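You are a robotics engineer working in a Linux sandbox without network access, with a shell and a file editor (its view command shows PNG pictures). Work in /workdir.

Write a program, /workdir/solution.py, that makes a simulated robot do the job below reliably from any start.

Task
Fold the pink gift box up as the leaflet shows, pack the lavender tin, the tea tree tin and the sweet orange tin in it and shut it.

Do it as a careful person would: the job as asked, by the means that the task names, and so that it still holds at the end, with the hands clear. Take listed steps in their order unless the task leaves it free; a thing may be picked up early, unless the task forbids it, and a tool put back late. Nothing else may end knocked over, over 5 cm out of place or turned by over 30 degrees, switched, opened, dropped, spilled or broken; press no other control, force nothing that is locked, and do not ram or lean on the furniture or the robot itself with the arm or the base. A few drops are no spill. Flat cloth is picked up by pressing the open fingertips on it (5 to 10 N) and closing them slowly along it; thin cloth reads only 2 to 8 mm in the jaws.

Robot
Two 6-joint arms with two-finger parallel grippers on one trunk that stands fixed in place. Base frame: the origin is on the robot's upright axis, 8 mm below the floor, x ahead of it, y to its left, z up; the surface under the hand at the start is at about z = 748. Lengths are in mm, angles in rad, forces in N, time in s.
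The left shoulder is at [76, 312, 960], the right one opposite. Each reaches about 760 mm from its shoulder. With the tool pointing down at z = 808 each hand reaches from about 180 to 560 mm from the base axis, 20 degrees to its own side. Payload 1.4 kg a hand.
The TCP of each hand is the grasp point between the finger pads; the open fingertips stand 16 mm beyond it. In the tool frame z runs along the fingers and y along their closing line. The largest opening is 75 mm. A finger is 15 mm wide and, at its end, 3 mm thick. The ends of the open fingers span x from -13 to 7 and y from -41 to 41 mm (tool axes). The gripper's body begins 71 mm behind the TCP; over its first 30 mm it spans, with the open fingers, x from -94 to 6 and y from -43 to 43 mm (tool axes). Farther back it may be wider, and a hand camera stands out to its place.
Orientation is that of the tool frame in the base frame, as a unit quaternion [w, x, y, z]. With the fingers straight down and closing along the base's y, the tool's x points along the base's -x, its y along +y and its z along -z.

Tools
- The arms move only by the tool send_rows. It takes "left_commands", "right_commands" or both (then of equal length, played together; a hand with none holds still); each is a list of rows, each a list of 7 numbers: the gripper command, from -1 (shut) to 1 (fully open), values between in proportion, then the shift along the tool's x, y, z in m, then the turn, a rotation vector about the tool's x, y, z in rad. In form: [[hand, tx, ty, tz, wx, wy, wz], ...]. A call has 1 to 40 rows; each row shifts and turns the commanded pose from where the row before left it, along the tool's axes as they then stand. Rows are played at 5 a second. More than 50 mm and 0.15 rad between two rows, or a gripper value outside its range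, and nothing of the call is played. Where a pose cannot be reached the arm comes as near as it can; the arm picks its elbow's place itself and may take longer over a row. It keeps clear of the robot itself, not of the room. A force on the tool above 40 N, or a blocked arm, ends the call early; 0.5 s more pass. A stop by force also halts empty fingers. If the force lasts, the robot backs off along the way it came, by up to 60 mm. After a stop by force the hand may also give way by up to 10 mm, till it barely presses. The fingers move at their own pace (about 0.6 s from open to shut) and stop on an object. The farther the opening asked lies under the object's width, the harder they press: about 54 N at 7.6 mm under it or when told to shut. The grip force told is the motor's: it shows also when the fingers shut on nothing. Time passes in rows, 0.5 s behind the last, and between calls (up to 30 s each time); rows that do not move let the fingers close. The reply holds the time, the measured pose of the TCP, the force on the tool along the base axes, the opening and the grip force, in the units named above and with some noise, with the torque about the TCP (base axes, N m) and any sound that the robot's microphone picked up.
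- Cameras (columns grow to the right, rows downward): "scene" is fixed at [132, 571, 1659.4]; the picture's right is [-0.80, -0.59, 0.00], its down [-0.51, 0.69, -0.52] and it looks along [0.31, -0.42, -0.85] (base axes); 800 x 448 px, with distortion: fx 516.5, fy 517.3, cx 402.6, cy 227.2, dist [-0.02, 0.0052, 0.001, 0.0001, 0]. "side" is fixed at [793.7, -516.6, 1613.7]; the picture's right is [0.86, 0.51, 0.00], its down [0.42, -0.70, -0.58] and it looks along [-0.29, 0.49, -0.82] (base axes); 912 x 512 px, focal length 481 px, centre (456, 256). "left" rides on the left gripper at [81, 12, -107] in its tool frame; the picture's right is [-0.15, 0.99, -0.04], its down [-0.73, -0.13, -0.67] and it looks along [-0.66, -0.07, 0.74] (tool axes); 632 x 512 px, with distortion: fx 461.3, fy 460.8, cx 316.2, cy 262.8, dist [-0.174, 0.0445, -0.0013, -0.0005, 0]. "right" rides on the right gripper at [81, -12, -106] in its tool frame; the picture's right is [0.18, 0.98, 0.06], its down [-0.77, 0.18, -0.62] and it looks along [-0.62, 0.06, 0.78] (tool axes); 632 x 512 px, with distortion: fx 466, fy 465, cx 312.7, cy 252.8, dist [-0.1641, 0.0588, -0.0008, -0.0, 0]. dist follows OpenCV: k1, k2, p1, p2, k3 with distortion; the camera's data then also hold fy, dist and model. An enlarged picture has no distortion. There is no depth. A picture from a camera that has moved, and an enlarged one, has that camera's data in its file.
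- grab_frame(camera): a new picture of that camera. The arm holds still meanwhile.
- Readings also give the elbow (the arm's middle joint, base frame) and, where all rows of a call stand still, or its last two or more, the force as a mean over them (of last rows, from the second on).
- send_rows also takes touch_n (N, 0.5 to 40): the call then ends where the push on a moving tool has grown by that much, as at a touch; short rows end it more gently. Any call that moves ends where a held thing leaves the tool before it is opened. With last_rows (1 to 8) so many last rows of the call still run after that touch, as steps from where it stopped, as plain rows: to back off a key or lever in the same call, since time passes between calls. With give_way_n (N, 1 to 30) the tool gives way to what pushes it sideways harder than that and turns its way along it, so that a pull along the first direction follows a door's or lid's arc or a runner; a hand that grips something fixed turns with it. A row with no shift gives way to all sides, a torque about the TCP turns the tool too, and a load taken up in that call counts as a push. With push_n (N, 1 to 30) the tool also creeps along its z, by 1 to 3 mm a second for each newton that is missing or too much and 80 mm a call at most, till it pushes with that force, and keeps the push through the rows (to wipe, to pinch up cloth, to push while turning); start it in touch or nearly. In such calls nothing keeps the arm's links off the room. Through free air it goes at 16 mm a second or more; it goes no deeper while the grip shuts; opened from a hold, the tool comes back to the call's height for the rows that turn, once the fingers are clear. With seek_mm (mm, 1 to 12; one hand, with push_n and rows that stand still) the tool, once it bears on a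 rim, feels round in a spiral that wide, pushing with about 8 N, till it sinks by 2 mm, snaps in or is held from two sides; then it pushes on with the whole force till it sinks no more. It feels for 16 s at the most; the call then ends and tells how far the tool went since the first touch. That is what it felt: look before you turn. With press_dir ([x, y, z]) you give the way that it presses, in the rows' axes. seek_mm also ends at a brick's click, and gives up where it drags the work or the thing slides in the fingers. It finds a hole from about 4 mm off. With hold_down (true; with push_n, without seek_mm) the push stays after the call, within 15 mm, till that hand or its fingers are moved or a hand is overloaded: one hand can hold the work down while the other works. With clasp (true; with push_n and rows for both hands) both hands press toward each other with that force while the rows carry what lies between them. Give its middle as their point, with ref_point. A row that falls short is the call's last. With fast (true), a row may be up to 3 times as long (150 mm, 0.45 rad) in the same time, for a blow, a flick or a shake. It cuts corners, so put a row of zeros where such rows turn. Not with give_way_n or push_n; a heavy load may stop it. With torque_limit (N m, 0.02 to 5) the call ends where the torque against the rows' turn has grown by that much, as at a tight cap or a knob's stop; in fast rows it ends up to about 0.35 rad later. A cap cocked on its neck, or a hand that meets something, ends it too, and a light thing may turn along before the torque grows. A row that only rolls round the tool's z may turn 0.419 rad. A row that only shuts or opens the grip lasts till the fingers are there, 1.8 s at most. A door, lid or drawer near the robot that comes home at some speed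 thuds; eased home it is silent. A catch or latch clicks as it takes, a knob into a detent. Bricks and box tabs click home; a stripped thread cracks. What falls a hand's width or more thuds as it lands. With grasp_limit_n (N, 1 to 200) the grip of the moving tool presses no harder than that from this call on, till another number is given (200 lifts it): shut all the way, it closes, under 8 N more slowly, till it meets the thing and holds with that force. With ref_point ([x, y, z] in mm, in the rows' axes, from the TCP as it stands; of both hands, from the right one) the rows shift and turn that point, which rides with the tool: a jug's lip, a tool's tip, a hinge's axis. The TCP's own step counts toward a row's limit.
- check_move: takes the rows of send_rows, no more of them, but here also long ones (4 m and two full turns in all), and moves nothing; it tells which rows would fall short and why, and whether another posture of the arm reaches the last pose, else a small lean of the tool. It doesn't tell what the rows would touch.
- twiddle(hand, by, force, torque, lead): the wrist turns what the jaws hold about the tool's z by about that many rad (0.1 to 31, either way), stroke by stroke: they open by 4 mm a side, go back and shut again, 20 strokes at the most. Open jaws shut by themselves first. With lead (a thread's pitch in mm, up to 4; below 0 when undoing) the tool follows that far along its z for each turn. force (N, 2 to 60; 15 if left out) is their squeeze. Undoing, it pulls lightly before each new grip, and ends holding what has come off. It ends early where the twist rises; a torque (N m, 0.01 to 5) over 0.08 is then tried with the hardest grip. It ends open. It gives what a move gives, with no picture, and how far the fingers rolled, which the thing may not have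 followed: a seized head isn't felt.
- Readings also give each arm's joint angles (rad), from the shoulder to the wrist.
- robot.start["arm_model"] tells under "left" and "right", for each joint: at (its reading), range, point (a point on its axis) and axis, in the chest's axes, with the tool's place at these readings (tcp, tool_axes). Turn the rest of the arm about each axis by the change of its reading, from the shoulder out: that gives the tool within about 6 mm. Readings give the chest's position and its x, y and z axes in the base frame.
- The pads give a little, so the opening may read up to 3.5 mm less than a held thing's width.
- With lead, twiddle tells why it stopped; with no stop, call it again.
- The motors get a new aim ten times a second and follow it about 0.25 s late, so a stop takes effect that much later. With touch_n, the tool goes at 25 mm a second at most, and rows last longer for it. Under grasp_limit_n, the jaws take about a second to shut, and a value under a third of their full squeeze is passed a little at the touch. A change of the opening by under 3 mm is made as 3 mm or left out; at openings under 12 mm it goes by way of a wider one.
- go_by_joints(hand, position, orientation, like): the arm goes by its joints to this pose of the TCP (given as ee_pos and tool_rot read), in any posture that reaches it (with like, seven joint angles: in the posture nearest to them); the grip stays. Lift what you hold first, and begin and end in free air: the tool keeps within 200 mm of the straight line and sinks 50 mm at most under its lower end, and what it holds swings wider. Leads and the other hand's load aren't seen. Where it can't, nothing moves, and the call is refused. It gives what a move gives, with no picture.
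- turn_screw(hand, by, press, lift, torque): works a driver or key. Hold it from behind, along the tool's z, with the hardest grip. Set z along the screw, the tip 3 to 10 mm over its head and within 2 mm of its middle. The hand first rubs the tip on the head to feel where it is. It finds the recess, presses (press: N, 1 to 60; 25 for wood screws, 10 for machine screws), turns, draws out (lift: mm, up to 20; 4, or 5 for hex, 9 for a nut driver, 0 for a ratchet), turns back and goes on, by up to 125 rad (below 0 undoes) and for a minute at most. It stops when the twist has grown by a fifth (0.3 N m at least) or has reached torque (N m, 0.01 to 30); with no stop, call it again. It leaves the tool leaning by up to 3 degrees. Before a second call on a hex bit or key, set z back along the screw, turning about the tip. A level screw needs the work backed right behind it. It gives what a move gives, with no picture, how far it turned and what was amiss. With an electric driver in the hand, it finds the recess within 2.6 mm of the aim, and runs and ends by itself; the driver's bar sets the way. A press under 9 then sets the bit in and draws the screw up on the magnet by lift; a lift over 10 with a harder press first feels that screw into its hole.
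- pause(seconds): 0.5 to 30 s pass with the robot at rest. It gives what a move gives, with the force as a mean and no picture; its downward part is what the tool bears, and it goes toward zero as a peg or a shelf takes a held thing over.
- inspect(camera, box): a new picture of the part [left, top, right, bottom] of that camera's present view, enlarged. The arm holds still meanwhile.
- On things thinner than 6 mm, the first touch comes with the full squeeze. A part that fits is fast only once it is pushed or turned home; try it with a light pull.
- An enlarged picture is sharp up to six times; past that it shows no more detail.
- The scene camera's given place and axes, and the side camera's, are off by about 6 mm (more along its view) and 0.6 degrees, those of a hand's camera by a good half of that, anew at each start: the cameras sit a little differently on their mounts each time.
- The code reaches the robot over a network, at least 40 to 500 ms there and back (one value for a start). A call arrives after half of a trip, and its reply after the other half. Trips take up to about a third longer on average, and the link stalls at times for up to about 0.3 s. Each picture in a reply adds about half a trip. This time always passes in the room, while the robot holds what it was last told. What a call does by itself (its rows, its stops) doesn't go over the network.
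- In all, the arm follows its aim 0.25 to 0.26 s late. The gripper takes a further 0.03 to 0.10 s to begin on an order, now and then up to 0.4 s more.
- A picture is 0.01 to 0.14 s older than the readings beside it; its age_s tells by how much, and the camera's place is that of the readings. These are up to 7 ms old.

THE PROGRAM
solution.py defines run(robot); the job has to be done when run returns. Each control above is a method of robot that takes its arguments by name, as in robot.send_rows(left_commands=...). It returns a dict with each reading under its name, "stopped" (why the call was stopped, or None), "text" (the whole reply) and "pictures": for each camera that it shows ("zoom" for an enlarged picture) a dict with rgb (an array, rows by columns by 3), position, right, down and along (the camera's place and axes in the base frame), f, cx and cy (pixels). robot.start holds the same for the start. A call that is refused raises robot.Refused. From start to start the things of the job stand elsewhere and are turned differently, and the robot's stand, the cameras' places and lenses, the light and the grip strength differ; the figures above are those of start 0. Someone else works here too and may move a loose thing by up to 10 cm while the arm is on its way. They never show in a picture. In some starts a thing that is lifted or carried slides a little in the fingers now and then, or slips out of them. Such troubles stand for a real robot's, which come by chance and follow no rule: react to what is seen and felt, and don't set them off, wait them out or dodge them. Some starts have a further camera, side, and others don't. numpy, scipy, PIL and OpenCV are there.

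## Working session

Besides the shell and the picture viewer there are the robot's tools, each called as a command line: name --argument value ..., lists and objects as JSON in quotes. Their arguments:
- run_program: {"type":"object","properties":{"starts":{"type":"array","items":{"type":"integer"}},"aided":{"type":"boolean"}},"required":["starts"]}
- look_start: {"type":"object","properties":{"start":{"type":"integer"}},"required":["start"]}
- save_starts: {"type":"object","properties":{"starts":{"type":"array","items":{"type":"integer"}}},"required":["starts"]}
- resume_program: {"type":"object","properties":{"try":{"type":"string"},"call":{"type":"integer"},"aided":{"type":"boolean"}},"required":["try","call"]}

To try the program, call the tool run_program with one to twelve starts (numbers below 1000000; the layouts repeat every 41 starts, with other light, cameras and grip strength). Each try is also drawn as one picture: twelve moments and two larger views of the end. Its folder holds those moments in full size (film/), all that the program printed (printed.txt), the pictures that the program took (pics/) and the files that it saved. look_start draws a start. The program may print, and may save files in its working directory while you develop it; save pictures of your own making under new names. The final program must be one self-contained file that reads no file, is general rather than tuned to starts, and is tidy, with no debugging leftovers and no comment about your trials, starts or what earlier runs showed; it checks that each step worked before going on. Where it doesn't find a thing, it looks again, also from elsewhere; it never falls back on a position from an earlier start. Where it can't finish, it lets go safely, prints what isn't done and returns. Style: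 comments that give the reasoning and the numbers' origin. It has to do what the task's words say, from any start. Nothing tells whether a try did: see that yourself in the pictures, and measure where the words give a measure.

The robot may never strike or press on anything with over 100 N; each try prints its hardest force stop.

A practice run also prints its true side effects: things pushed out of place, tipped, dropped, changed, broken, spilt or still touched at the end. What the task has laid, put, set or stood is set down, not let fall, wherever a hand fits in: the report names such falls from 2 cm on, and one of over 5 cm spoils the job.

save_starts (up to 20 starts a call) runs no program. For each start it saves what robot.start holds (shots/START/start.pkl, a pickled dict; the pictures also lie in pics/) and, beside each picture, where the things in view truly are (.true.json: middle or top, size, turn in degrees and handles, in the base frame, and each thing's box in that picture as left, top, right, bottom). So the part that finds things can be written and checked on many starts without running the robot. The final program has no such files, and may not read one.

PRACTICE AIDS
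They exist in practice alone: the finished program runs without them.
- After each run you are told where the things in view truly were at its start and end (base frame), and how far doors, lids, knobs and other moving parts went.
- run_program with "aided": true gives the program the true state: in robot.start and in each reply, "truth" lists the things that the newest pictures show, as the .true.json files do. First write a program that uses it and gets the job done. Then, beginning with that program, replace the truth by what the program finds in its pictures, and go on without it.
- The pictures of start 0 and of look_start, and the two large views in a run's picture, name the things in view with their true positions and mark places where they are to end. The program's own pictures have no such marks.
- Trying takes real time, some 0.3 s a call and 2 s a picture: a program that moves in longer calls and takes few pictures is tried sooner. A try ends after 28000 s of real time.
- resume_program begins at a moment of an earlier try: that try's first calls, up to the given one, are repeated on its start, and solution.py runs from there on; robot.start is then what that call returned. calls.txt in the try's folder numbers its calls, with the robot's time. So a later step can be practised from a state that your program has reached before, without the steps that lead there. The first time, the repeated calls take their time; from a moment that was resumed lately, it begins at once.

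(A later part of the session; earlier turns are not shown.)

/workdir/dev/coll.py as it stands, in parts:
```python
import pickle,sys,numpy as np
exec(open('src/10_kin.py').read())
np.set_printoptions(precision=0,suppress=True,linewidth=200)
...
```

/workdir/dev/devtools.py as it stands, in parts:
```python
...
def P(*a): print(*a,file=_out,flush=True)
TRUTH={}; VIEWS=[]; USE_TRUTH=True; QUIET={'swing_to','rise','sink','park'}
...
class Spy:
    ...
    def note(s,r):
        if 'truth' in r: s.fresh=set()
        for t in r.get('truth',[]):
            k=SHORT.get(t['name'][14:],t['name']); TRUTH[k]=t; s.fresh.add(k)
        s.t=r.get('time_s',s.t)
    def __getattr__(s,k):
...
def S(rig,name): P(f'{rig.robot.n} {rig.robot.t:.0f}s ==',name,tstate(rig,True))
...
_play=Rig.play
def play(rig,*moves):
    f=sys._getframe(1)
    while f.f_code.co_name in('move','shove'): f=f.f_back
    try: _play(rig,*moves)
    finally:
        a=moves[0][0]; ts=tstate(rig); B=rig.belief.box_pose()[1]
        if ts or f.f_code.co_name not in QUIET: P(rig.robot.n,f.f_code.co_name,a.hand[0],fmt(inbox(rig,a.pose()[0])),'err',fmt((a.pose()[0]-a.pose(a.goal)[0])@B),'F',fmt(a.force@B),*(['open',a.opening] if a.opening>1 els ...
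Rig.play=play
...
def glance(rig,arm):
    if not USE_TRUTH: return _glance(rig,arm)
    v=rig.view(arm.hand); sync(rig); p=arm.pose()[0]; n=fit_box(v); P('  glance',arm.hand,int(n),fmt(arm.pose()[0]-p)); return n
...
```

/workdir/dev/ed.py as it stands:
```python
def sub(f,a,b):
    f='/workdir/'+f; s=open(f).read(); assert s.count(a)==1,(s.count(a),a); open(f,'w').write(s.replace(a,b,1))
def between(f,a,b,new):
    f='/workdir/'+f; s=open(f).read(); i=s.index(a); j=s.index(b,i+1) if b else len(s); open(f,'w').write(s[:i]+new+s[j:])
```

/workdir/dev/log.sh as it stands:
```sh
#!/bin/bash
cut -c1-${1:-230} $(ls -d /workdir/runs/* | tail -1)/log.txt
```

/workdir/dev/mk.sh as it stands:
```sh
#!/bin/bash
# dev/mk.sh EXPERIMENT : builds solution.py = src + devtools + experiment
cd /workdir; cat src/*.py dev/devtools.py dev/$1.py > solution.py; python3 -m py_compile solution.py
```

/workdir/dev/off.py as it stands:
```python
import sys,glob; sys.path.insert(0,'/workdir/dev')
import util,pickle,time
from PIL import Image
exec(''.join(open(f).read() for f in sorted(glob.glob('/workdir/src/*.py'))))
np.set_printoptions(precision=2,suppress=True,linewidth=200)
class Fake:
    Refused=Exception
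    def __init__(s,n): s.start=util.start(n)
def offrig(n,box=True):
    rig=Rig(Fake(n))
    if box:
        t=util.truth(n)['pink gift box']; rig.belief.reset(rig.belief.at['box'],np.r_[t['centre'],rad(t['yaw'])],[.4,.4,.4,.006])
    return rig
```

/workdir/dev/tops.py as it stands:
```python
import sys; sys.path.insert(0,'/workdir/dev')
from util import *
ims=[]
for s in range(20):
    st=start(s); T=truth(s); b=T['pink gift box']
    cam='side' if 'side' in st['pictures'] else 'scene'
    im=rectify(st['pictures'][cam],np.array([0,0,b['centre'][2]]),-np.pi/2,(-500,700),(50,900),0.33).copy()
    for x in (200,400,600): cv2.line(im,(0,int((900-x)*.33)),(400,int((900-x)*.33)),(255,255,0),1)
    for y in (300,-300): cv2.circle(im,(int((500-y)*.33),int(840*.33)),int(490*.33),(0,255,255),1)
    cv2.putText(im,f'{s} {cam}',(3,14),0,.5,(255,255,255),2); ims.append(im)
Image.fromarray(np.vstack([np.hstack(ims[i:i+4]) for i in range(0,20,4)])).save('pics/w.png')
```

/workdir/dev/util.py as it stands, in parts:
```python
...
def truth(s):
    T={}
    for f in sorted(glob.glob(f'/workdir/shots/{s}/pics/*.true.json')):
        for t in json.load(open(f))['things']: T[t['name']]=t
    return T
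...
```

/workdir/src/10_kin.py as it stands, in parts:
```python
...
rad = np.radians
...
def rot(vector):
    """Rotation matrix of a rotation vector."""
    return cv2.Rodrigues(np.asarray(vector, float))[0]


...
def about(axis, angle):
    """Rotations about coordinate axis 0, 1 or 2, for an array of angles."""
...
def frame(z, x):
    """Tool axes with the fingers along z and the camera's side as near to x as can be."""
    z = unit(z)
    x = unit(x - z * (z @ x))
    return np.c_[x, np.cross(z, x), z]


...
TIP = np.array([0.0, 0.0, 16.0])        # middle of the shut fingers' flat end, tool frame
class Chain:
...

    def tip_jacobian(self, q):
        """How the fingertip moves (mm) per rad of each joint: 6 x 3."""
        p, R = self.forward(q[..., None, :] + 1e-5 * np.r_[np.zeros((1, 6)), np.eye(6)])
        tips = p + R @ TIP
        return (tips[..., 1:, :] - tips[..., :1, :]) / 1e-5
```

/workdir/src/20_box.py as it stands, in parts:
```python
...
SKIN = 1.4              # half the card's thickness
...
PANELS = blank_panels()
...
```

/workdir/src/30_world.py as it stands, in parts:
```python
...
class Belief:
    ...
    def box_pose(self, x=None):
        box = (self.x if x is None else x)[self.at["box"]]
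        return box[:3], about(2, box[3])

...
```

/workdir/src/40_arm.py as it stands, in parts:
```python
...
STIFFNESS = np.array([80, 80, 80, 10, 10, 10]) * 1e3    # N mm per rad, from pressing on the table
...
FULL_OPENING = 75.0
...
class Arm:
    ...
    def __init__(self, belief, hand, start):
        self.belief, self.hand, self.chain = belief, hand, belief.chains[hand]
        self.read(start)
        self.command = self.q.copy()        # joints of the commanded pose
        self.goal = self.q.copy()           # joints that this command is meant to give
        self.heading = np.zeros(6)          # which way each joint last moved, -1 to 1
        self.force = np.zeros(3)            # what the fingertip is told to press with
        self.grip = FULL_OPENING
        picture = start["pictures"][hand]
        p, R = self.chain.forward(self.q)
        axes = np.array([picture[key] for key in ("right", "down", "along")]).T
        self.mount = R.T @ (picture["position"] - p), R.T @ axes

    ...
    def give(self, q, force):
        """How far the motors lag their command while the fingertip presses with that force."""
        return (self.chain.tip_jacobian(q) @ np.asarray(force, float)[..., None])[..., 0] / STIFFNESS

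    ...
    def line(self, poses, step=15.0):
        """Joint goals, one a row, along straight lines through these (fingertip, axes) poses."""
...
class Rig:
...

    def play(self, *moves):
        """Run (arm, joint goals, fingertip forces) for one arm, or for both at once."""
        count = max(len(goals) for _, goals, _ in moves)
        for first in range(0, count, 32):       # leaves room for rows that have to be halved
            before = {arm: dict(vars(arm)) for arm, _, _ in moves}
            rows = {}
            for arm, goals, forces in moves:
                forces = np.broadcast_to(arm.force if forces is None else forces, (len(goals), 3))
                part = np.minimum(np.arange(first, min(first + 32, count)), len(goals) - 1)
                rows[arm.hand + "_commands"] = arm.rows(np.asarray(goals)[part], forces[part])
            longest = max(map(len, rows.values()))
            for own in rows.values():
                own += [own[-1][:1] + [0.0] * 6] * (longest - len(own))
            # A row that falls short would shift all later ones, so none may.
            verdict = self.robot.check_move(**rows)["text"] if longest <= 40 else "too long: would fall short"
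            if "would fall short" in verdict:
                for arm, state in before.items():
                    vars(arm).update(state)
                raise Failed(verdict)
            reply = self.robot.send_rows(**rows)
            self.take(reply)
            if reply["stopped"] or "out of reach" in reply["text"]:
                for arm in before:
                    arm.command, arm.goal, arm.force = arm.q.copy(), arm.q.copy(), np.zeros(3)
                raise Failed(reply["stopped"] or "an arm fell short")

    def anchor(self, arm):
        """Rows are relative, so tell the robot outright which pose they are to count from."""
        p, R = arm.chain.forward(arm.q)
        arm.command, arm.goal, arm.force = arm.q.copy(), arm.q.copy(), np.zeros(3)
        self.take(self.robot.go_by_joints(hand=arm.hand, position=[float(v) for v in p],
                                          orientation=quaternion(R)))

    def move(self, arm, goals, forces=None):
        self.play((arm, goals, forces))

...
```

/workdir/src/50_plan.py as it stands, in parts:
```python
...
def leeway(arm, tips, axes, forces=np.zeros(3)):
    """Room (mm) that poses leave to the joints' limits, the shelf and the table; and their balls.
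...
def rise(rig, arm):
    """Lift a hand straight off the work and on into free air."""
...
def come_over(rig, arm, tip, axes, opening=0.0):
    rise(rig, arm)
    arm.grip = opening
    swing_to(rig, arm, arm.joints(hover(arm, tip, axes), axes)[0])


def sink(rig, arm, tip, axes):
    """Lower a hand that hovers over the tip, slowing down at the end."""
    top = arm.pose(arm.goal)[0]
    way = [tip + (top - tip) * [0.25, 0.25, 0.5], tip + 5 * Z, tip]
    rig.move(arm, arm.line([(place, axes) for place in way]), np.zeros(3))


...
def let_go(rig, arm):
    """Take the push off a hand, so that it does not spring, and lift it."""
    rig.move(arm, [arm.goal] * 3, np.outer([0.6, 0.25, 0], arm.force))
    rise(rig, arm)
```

```bash
cd /workdir
cat > dev/p2.py <<'E'
from off import *
ims=[]
for n in range(20):
    T=util.truth(n); b=T['pink gift box']; c=np.array(b['centre']); B=about(2,rad(b['yaw'])); t=T.get('tin tray'); tins=np.array([v['centre'] for k,v in T.items() if k.endswith(' tin')])
    lid=c+B@[0,150,0]
    print(n,c[:2],b['yaw']%360,'tray',t and (t['centre'][:2],t['yaw']),'tins',tins.mean(0)[:2].round() if len(tins) else None,'L->floor %.0f lid %.0f'%(np.hypot(*(c[:2]-[60,300])),np.hypot(*(lid[:2]-[60,300]))),'R->floor %.0f'%np.hypot(*(c[:2]-[60,-300])))
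E
cd dev; python3 p2.py; cd ..; python3 dev/tops.py
```

```text
0 [ 417. -132.] 223.0 tray None tins [507. 195.] L->floor 560 lid 710 R->floor 395
1 [ 349. -151.] 174.0 tray ([441.0, 192.0], -123.0) tins [430. 199.] L->floor 536 lid 659 R->floor 325
2 [ 484. -207.] 144.0 tray ([441.0, 146.0], 125.0) tins [452. 134.] L->floor 661 lid 712 R->floor 434
3 [ 377. -166.] 171.0 tray ([370.0, 193.0], -16.0) tins [366. 190.] L->floor 564 lid 681 R->floor 344
4 [441. 113.] 205.0 tray ([417.0, 399.0], -63.0) tins [422. 406.] L->floor 424 lid 549 R->floor 562
5 [ 435. -111.] 159.0 tray None tins [591. 146.] L->floor 556 lid 638 R->floor 420
6 [455. -95.] 168.0 tray ([451.0, 269.0], 129.0) tins [443. 254.] L->floor 559 lid 653 R->floor 445
7 [ 390. -213.] 180.0 tray ([421.0, 112.0], -135.0) tins [421. 118.] L->floor 610 lid 741 R->floor 341
8 [405. -35.] 163.0 tray ([385.0, 348.0], -132.0) tins [366. 356.] L->floor 481 lid 565 R->floor 435
9 [ 321. -173.] 148.0 tray ([401.0, 87.0], -102.0) tins [408.  85.] L->floor 540 lid 627 R->floor 290
10 [ 368. -157.] 180.0 tray None tins [468. 149.] L->floor 551 lid 681 R->floor 340
11 [414. -34.] 201.0 tray None tins [455. 320.] L->floor 487 lid 625 R->floor 443
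12 [ 459. -233.] 139.0 tray None tins [611. 124.] L->floor 666 lid 713 R->floor 405
13 [339. -30.] 175.0 tray ([355.0, 331.0], 7.0) tins [345. 340.] L->floor 432 lid 548 R->floor 388
14 [466. -81.] 174.0 tray ([447.0, 236.0], -128.0) tins [441. 221.] L->floor 557 lid 658 R->floor 461
15 [ 422. -240.] 169.0 tray None tins [525. 101.] L->floor 650 lid 764 R->floor 367
16 [ 432. -145.] 189.0 tray ([485.0, 201.0], -50.0) tins [467. 191.] L->floor 580 lid 713 R->floor 403
17 [ 326. -320.] 171.0 tray ([357.0, 8.0], -14.0) tins [355.  -9.] L->floor 675 lid 806 R->floor 267
18 [495. -85.] 205.0 tray ([436.0, 301.0], -164.0) tins [426. 298.] L->floor 581 lid 721 R->floor 485
19 [456. -67.] 181.0 tray ([509.0, 306.0], 30.0) tins [504. 296.] L->floor 540 lid 653 R->floor 459
```

View /workdir/pics/w.png

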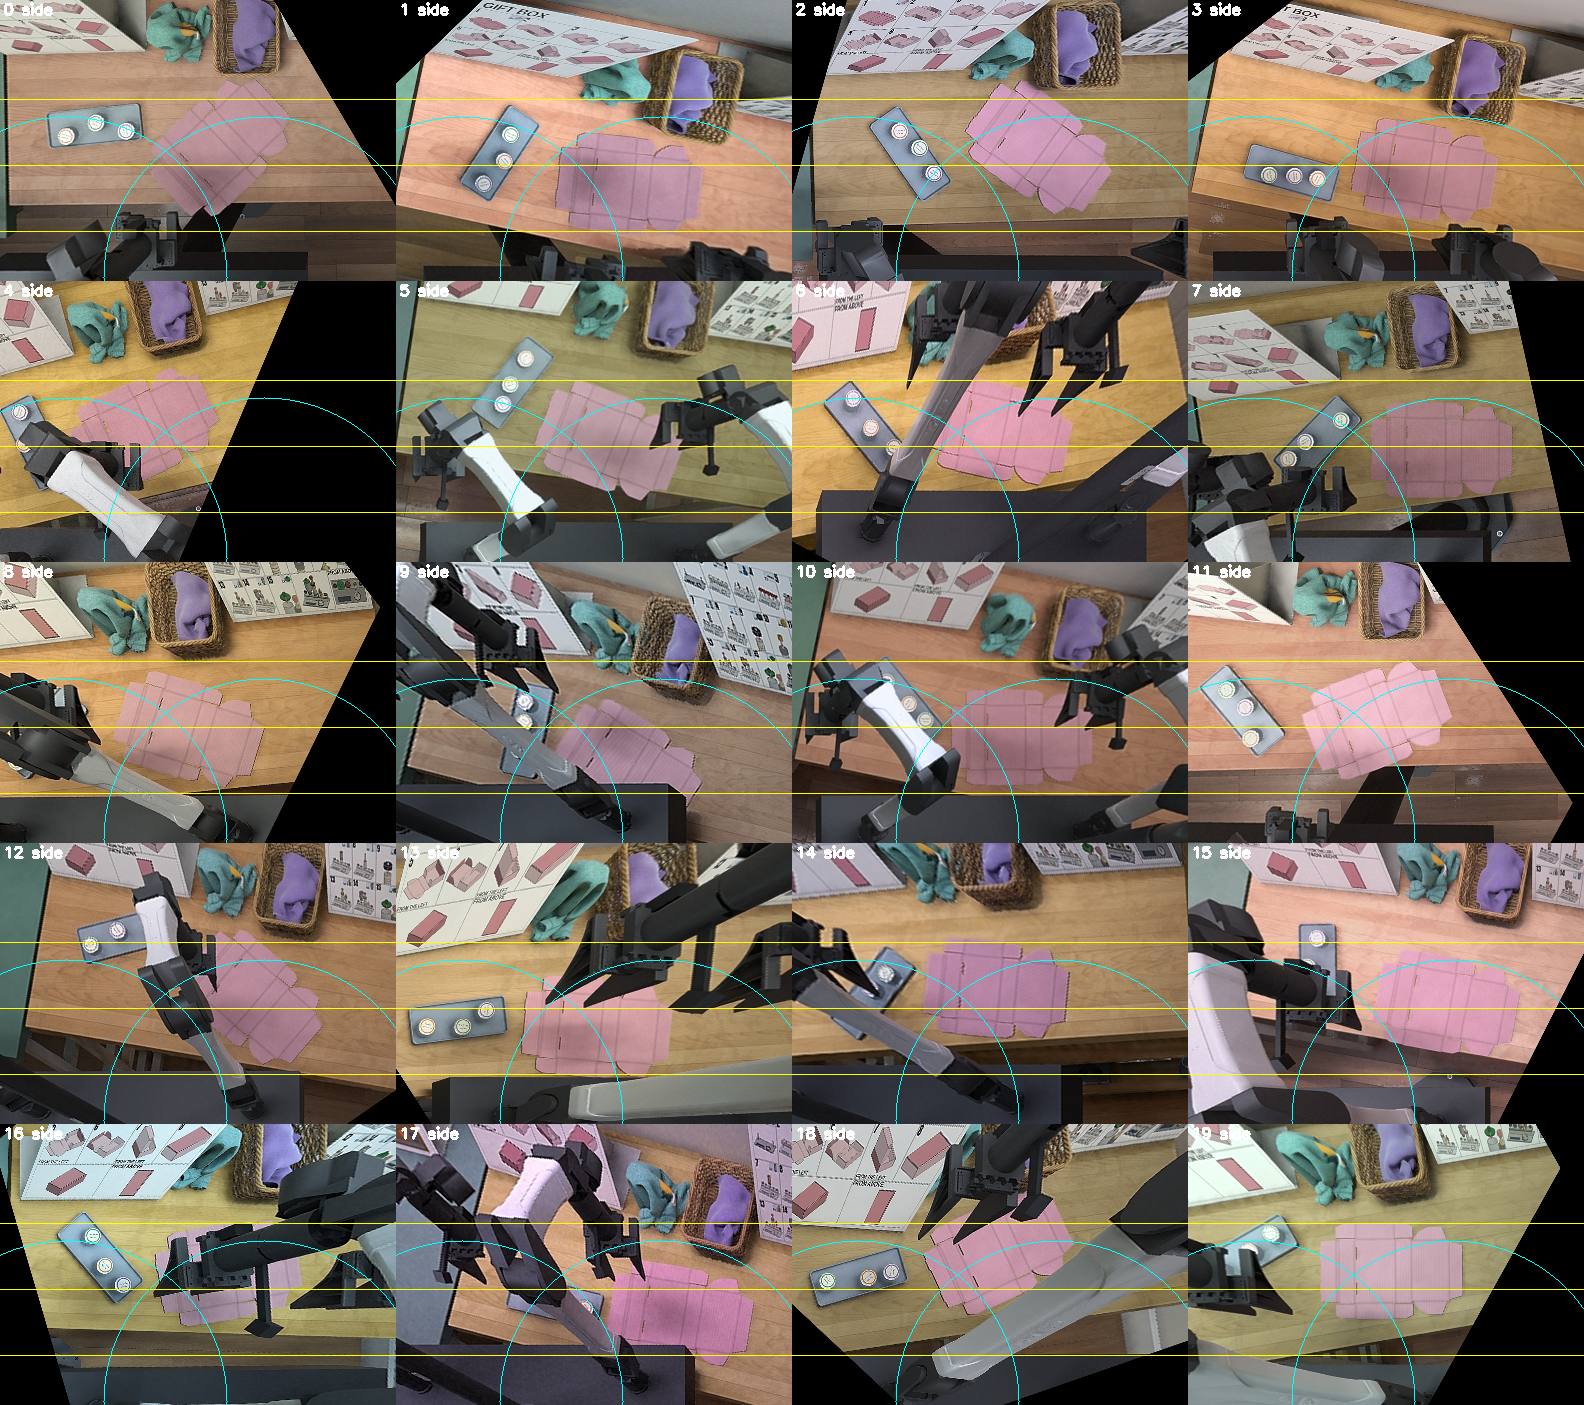

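```bash
cd /workdir
python3 - <<'E'
import sys; sys.path.insert(0,'dev')
from ed import *
sub('src/10_kin.py','''    def tip_jacobian(self, q):
        """How the fingertip moves (mm) per rad of each joint: 6 x 3."""''','''    def tip_jacobian(self, q, aside=0.0):
        """How a fingertip, that far along the tool's y, moves (mm) per rad of each joint: 6 x 3."""''')
sub('src/10_kin.py',"tips = p + R @ TIP\n","tips = p + R @ (TIP + aside * Y)\n")
sub('src/40_arm.py',"        return (self.chain.tip_jacobian(q) @ np.asarray(force, float)[..., None])[..., 0] / STIFFNESS","        J = self.chain.tip_jacobian(q, self.bearing)\n        return (J @ np.asarray(force, float)[..., None])[..., 0] / STIFFNESS")
sub('src/40_arm.py',"        self.grip = FULL_OPENING\n","        self.bearing = 0.0                  # where between the fingers, along the tool's y\n        self.grip = FULL_OPENING\n")
sub('src/40_arm.py',"def play(self, *moves):","def play(self, *moves, **options):")
sub('src/40_arm.py',"self.robot.send_rows(**rows)","self.robot.send_rows(**rows, **options)")
sub('src/40_arm.py',"""    def move(self, arm, goals, forces=None):
        self.play((arm, goals, forces))""","""    def move(self, arm, goals, forces=None, **options):
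        self.play((arm, goals, forces), **options)""")
sub('dev/devtools.py',"def play(rig,*moves):","def play(rig,*moves,**kw):")
sub('dev/devtools.py',"try: _play(rig,*moves)","try: _play(rig,*moves,**kw)")
sub('dev/devtools.py',"['open',a.opening] if a.opening>1 else []","['open',a.opening,rig.robot.last.get(a.hand+'_grasp_force')] if 1<a.opening<74 else []")
sub('dev/devtools.py',"s.t=r.get('time_s',s.t)","s.t=r.get('time_s',s.t); s.last=r")
sub('dev/devtools.py',"f.f_code.co_name,a.hand[0]","f.f_code.co_name.replace('experiment',''),a.hand[0]")
E
cat > dev/e13.py <<'E'
RESUME='/workdir/runs/033_start3/cp_cal.pkl'
def experiment(rig):
    b=rig.belief; arm=rig.right
    for name,edge,N in(('side+',(145,0),10),('wing+',(132.4,180),11),('wing-',(-132.4,180),11),('flap',(0,262.7),16),('side-',(-145,0),10)):
      try:
        pn=PANELS[name]; o,B=b.box_pose(); edge=np.r_[edge,SKIN]
        def pose(psi,w,roll,up=0):
            o,B=b.box_pose(); U=frame(-Z,roll*pn.axis); R=B@rot(pn.axis*rad(psi))@U; s=U[:,1]@pn.outward
            return o+B@(edge-70*pn.outward)+R[:,1]*s*w/2+miss+up*Z,R
        miss=np.zeros(3); rooms=[]
        for roll in(1,-1):
            ps=[pose(p,72,roll) for p in(-3,15,35)]; rooms.append(leeway(arm,np.array([p[0] for p in ps]),np.array([p[1] for p in ps]),-20*Z)[0])
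        P('PANEL',name,rooms); roll=1 if rooms[0].min()>rooms[1].min() else -1
        s=frame(-Z,roll*pn.axis)[:,1]@pn.outward; inward=-B@pn.outward
        come_over(rig,arm,*pose(-2,75,roll),75); glance(rig,arm); sink(rig,arm,*pose(-2,75,roll,14))
        arm.bearing=0; g=arm.line([pose(-2,75,roll)],4); rig.move(arm,np.r_[g,g[-1:],g[-1:]],np.r_[np.zeros((len(g),3)),[-3*Z,-7*Z]])
        miss=arm.pose()[0]-pose(-2,75,roll)[0]
        arm.bearing=-s*28; rig.move(arm,arm.line([pose(-2,75,roll)]*3),np.outer([12,17,22],-Z))
        arm.grip=0; rig.move(arm,arm.line([pose(-2,70,roll)]*4),-22*Z+0.4*N*inward,grasp_limit_n=0.8*N)
        w=arm.opening; miss=miss+arm.pose()[0]-pose(-2,w,roll)[0]
        L=(edge-pn.pivot)@pn.outward; a=w-L
        for th in(5,10,15,22,30,40,50,60):
            d=np.array([a+L*np.cos(rad(th)),L*np.sin(rad(th))-2.8]); F=pn.moment/L*min(1,th/22)
            arm.bearing=-s*(w/2+F*w/20)
            rig.move(arm,arm.line([pose(np.degrees(np.arctan2(d[1],d[0])),np.hypot(*d),roll)],6),-20*Z+0.4*N*inward)
            if th>12 and TRUTH[name]['now']<th/3: break
        arm.bearing=-s*w/2; rig.move(arm,arm.line([pose(10,w-2,roll)],10),-10*Z)
        arm.grip=75; let_go(rig,arm); S(rig,name)
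      except Failed as e: P(e); rig.anchor(arm); arm.grip=75; rise(rig,arm)
E
dev/mk.sh e13
```

```text
(no output)
```

resume_program --try "033_start3" --call 31 --aided true

```text
start 3: the program ran to its end; ended at 155 s after 119 calls; force stops 0; side effects: none; picture: runs/037_start3/film.png
truly, at the start (base frame, mm): pink gift box middle [377.0, -166.0, 751.0], turned 171.0 degrees; lavender tin middle [368.0, 188.0, 763.0], turned 4.0 degrees; pink gift box inside top [376.0, -168.0, 752.0], turned 171.0 degrees; tea tree tin middle [371.0, 263.0, 763.0], turned -170.0 degrees; sweet orange tin middle [359.0, 119.0, 763.0], turned 153.0 degrees; tin tray middle [370.0, 193.0, 755.0], turned -16.0 degrees; pink gift box right side middle [258.0, -147.0, 751.0], turned to 0.0 degrees (shut 90.0, open 0.0); pink gift box right front ear middle [272.0, -61.0, 751.0], turned to -0.0 degrees (shut 90.0, open 0.0); pink gift box front wall middle [390.0, -81.0, 751.0], turned to -0.0 degrees (shut 90.0, open 0.0); pink gift box wall top middle [395.0, -54.0, 751.0], turned to -0.0 degrees (shut 90.0, open 0.0); pink gift box inner wall middle [399.0, -28.0, 751.0], turned to -0.0 degrees (shut 90.0, open 0.0); pink gift box right back ear middle [244.0, -231.0, 751.0], turned to 0.0 degrees (shut 90.0, open 0.0); pink gift box back wall middle [363.0, -251.0, 751.0], turned to -0.0 degrees (shut 90.0, open 0.0); pink gift box left side middle [496.0, -185.0, 751.0], turned to 0.0 degrees (shut 90.0, open 0.0); pink gift box left front ear middle [510.0, -99.0, 751.0], turned to -0.0 degrees (shut 90.0, open 0.0); pink gift box right lid wing middle [241.0, -315.0, 751.0], turned to 0.0 degrees (shut 90.0, open 0.0)
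truly, at the end (base frame, mm): pink gift box middle [380.0, -148.0, 751.0], turned 171.0 degrees; lavender tin middle [368.0, 188.0, 763.0], turned 4.0 degrees; pink gift box inside top [380.0, -150.0, 753.0], turned 171.0 degrees; tea tree tin middle [371.0, 263.0, 763.0], turned -170.0 degrees; sweet orange tin middle [359.0, 119.0, 763.0], turned 153.0 degrees; pink gift box left side middle [499.0, -166.0, 751.0], turned to 0.0 degrees (shut 90.0, open 0.0); pink gift box left back ear middle [486.0, -250.0, 751.0], turned to 0.0 degrees (shut 90.0, open 0.0); pink gift box left front ear middle [512.0, -80.0, 751.0], turned to 0.0 degrees (shut 90.0, open 0.0); pink gift box back wall middle [367.0, -233.0, 751.0], turned to 0.0 degrees (shut 90.0, open 0.0); pink gift box front wall middle [393.0, -63.0, 751.0], turned to 0.2 degrees (shut 90.0, open 0.0); pink gift box wall top middle [397.0, -36.0, 751.0], turned to 0.0 degrees (shut 90.0, open 0.0); pink gift box left lid wing middle [462.0, -332.0, 753.0], turned to 7.1 degrees (shut 90.0, open 0.0); pink gift box inner wall middle [401.0, -9.0, 751.0], turned to 0.0 degrees (shut 90.0, open 0.0); pink gift box lid middle [355.0, -312.0, 751.0], turned to -0.0 degrees (shut 90.0, open 0.0); teal baby t-shirt middle [703.0, -135.0, 781.0], its own corners (two of the hem, then the upper outer ends) [[756.0, -109.0, 751.0], [721.0, -115.0, 751.0], [632.0, -68.0, 754.0], [723.0, -215.0, 754.0]], the middle of its top edge [611.0, -161.0, 757.0], 23% lying open; pink gift box right side middle [261.0, -130.0, 753.0], turned to 4.4 degrees (shut 90.0, open 0.0)
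truly, parts that move: pink gift box right side turns from 90 (shut) to 0 (open) degrees: 0 at the start, 0 to 14.5 on the way, 4.4 at the end; pink gift box right front ear turns from 90 (shut) to 0 (open) degrees: -0 at the start, -0 to -0 on the way, 0 at the end; pink gift box front wall turns from 90 (shut) to 0 (open) degrees: -0 at the start, -0 to 0.2 on the way, 0.2 at the end; pink gift box wall top turns from 90 (shut) to 0 (open) degrees: -0 at the start, -0 to -0 on the way, 0 at the end; pink gift box inner wall turns from 90 (shut) to 0 (open) degrees: -0 at the start, -0 to -0 on the way, 0 at the end; pink gift box right back ear turns from 90 (shut) to 0 (open) degrees: 0 at the start, 0 to 0 on the way, 0 at the end; pink gift box back wall turns from 90 (shut) to 0 (open) degrees: -0 at the start, -0.1 to 0.1 on the way, 0 at the end; pink gift box left side turns from 90 (shut) to 0 (open) degrees: 0 at the start, 0 to 9.9 on the way, 0 at the end
```

```bash
cd /workdir && dev/log.sh
```

```text
PANEL side+ [array([-50.3, -18.4,  14.4]), array([39.4, 74.6, 62.2])]
33 swing_to r 111,2.0,112 err -1.4,2.0,-1.4 F 0.0,0.0,0.0 box=[377, -166, 751],171,t0
  glance right 114 0.4,0.1,0.3
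38  r 113,1.9,-0.5 err 0.7,1.9,-0.6 F 0.0,0.0,-7.0 
40  r 113,3.3,-0.7 err -0.1,1.3,-0.2 F 0.0,0.0,-22 
42  r 111,2.4,-0.2 err 0.4,0.5,0.2 F -4.0,0.0,-22 open 68.8 12.0 box=[376, -166, 751],171,t0
44  r 111,2.6,1.4 err 0.2,0.2,-0.3 F -4.0,0.0,-20 open 68.8 11.3 s+=4
46  r 111,2.8,3.7 err 0.4,0.4,-0.1 F -4.0,0.0,-20 open 68.4 8.6 s+=9
48  r 111,2.8,6.0 err 0.8,0.4,0.2 F -4.0,0.0,-20 open 68.0 7.9 s+=14
50  r 107,2.7,8.1 err -2.1,0.3,-0.5 F -4.0,0.0,-20 open 56.6 0.0 s+=4
52  r 103,1.6,4.7 err -6.8,-0.8,-2.1 F 0.0,0.0,-10 open 43.7 0.0 box=[375, -165, 751],171,t0
54 let_go r 115,3.3,8.4 err 5.6,0.9,1.6 F 0.0,0.0,0.0 box=[376, -166, 751],171,t0
56 72s == side+ box=[376, -166, 751],171,t0 s+=4
PANEL wing+ [array([15.4, 51.5, 60.3]), array([-1.7, 63.2, 60.8])]
  glance right 81 -1.2,0.4,-0.4
64  r 102,182,13 err 2.0,1.7,-1.1 F 0.0,0.0,0.0 
right hand would fall short: row 6 (row 6: the arm would meet the robot's body; short by 6.0 mm and 0.017 rad; no clear posture reaches the last pose from here; it does with the tool turned by [0.035, 0.262, 0.0] rad about the bas
PANEL wing- [array([72. , 73.9, 60.3]), array([72. , 73.8, 60.3])]
  glance right 82 0.1,-0.1,0.4
74  r -99,183,0.5 err 0.9,3.3,0.4 F 0.0,0.0,-7.0 
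76  r -99,183,1.2 err -0.1,-0.0,0.7 F 0.0,0.0,-22 
78  r -97,183,1.2 err -0.2,-0.2,0.6 F 4.4,-0.0,-22 open 71.1 7.7 box=[377, -166, 751],171,t0 w-=1
80  r -96,183,2.8 err 0.2,-0.3,0.0 F 4.4,-0.0,-20 open 70.7 7.2 w-=5
82  r -96,183,4.7 err -0.0,-0.3,0.1 F 4.4,-0.0,-20 open 70.7 5.9 w-=10
84  r -96,183,6.1 err -0.2,-0.3,-0.1 F 4.4,-0.0,-20 open 68.4 10.2 box=[376, -166, 751],171,t0 w-=14
86  r -96,183,8.5 err -0.8,-0.0,-0.1 F 4.4,-0.0,-20 open 67.6 6.5 w-=21
88  r -88,183,8.9 err 5.9,-0.3,-2.2 F 4.4,-0.0,-20 open 51.3 0.0 w-=7
90  r -79,183,3.6 err 16,0.0,-4.9 F 0.0,0.0,-10 open 23.2 0.2 box=[378, -167, 751],171,t0
92 let_go r -102,183,9.2 err -7.1,-0.0,0.8 F 0.0,0.0,0.0 
94 107s == wing- box=[378, -167, 751],171,t0 s+=4 w-=7
PANEL flap [array([56.6, 65.8, 60.1]), array([-220.2, -286.6, -219.2])]
  glance right 98 0.3,0.7,-0.0
101  r 0.9,229,0.1 err 0.9,-1.2,0.0 F 0.0,0.0,-7.0 
103  r 0.9,229,0.9 err -0.0,0.1,0.7 F 0.0,0.0,-22 
105  r 0.3,228,0.9 err -0.6,1.7,0.7 F -0.0,-6.4,-22 open 71.4 8.0 
107  r 0.2,228,2.3 err -0.1,-0.1,-0.2 F -0.0,-6.4,-20 open 71.1 14.4 flap=4
109  r 0.6,228,4.3 err 0.2,-0.1,0.0 F -0.0,-6.4,-20 open 70.7 13.0 flap=9
111  r 0.2,227,6.3 err -0.1,-0.3,0.3 F -0.0,-6.4,-20 open 70.3 11.1 flap=15
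113  r 0.8,227,8.8 err 0.5,0.0,0.5 F -0.0,-6.4,-20 open 69.5 14.1 flap=23
115  r 0.8,225,11 err 0.5,-0.1,0.2 F -0.0,-6.4,-20 open 68.4 7.9 flap=31
117  r 1.0,224,14 err 0.6,1.0,0.7 F -0.0,-6.4,-20 open 63.5 7.0 flap=42
119  r 1.4,224,17 err 1.1,2.9,0.6 F -0.0,-6.4,-20 open 58.5 7.8 flap=50
121  r 1.6,226,17 err 1.2,7.4,-1.1 F -0.0,-6.4,-20 open 47.1 6.6 box=[379, -163, 751],171,t0
123  r 0.1,221,4.2 err -0.2,-5.5,-4.0 F 0.0,0.0,-10 open 16.0 0.7 box=[380, -157, 751],171,t0 flap=11
125 let_go r 0.4,230,9.0 err 0.1,3.1,0.8 F 0.0,0.0,0.0 box=[381, -149, 751],171,t0 flap=17
127 135s == flap box=[381, -149, 751],171,t0 flap=17 s+=4 w-=7
PANEL side- [array([72. , 74.2, 60.7]), array([39. , 31.5, 28.8])]
  glance right 127 -0.3,0.3,0.1
134  r -114,0.0,0.7 err -1.1,0.0,0.6 F 0.0,0.0,-7.0 
136  r -113,-0.5,2.4 err 0.2,-0.5,1.7 F 0.0,0.0,-22 
138  r -111,0.0,1.8 err 0.2,0.0,1.0 F 4.0,-0.0,-22 open 68.0 8.0 
140  r -111,0.3,3.7 err -0.2,0.2,-0.0 F 4.0,-0.0,-20 open 67.6 7.3 s-=5
142  r -111,0.1,5.7 err -0.0,0.1,-0.1 F 4.0,-0.0,-20 open 67.6 6.0 s-=10
144  r -105,-1.0,7.0 err 5.5,-1.1,-0.8 F 4.0,-0.0,-20 open 48.6 0.1 box=[380, -149, 751],171,t0 s-=0
146  r -97,0.7,5.0 err 12,0.7,-3.7 F 0.0,0.0,-10 open 30.4 0.2 box=[382, -149, 751],171,t0
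148 let_go r -114,-0.4,10 err -4.7,-0.4,1.4 F 0.0,0.0,0.0 box=[380, -148, 751],171,t0
150 155s == side- box=[380, -148, 751],171,t0 flap=17 s+=4 w-=7
150 155s == end box=[380, -148, 751],171,t0 flap=17 s+=4 w-=7
```

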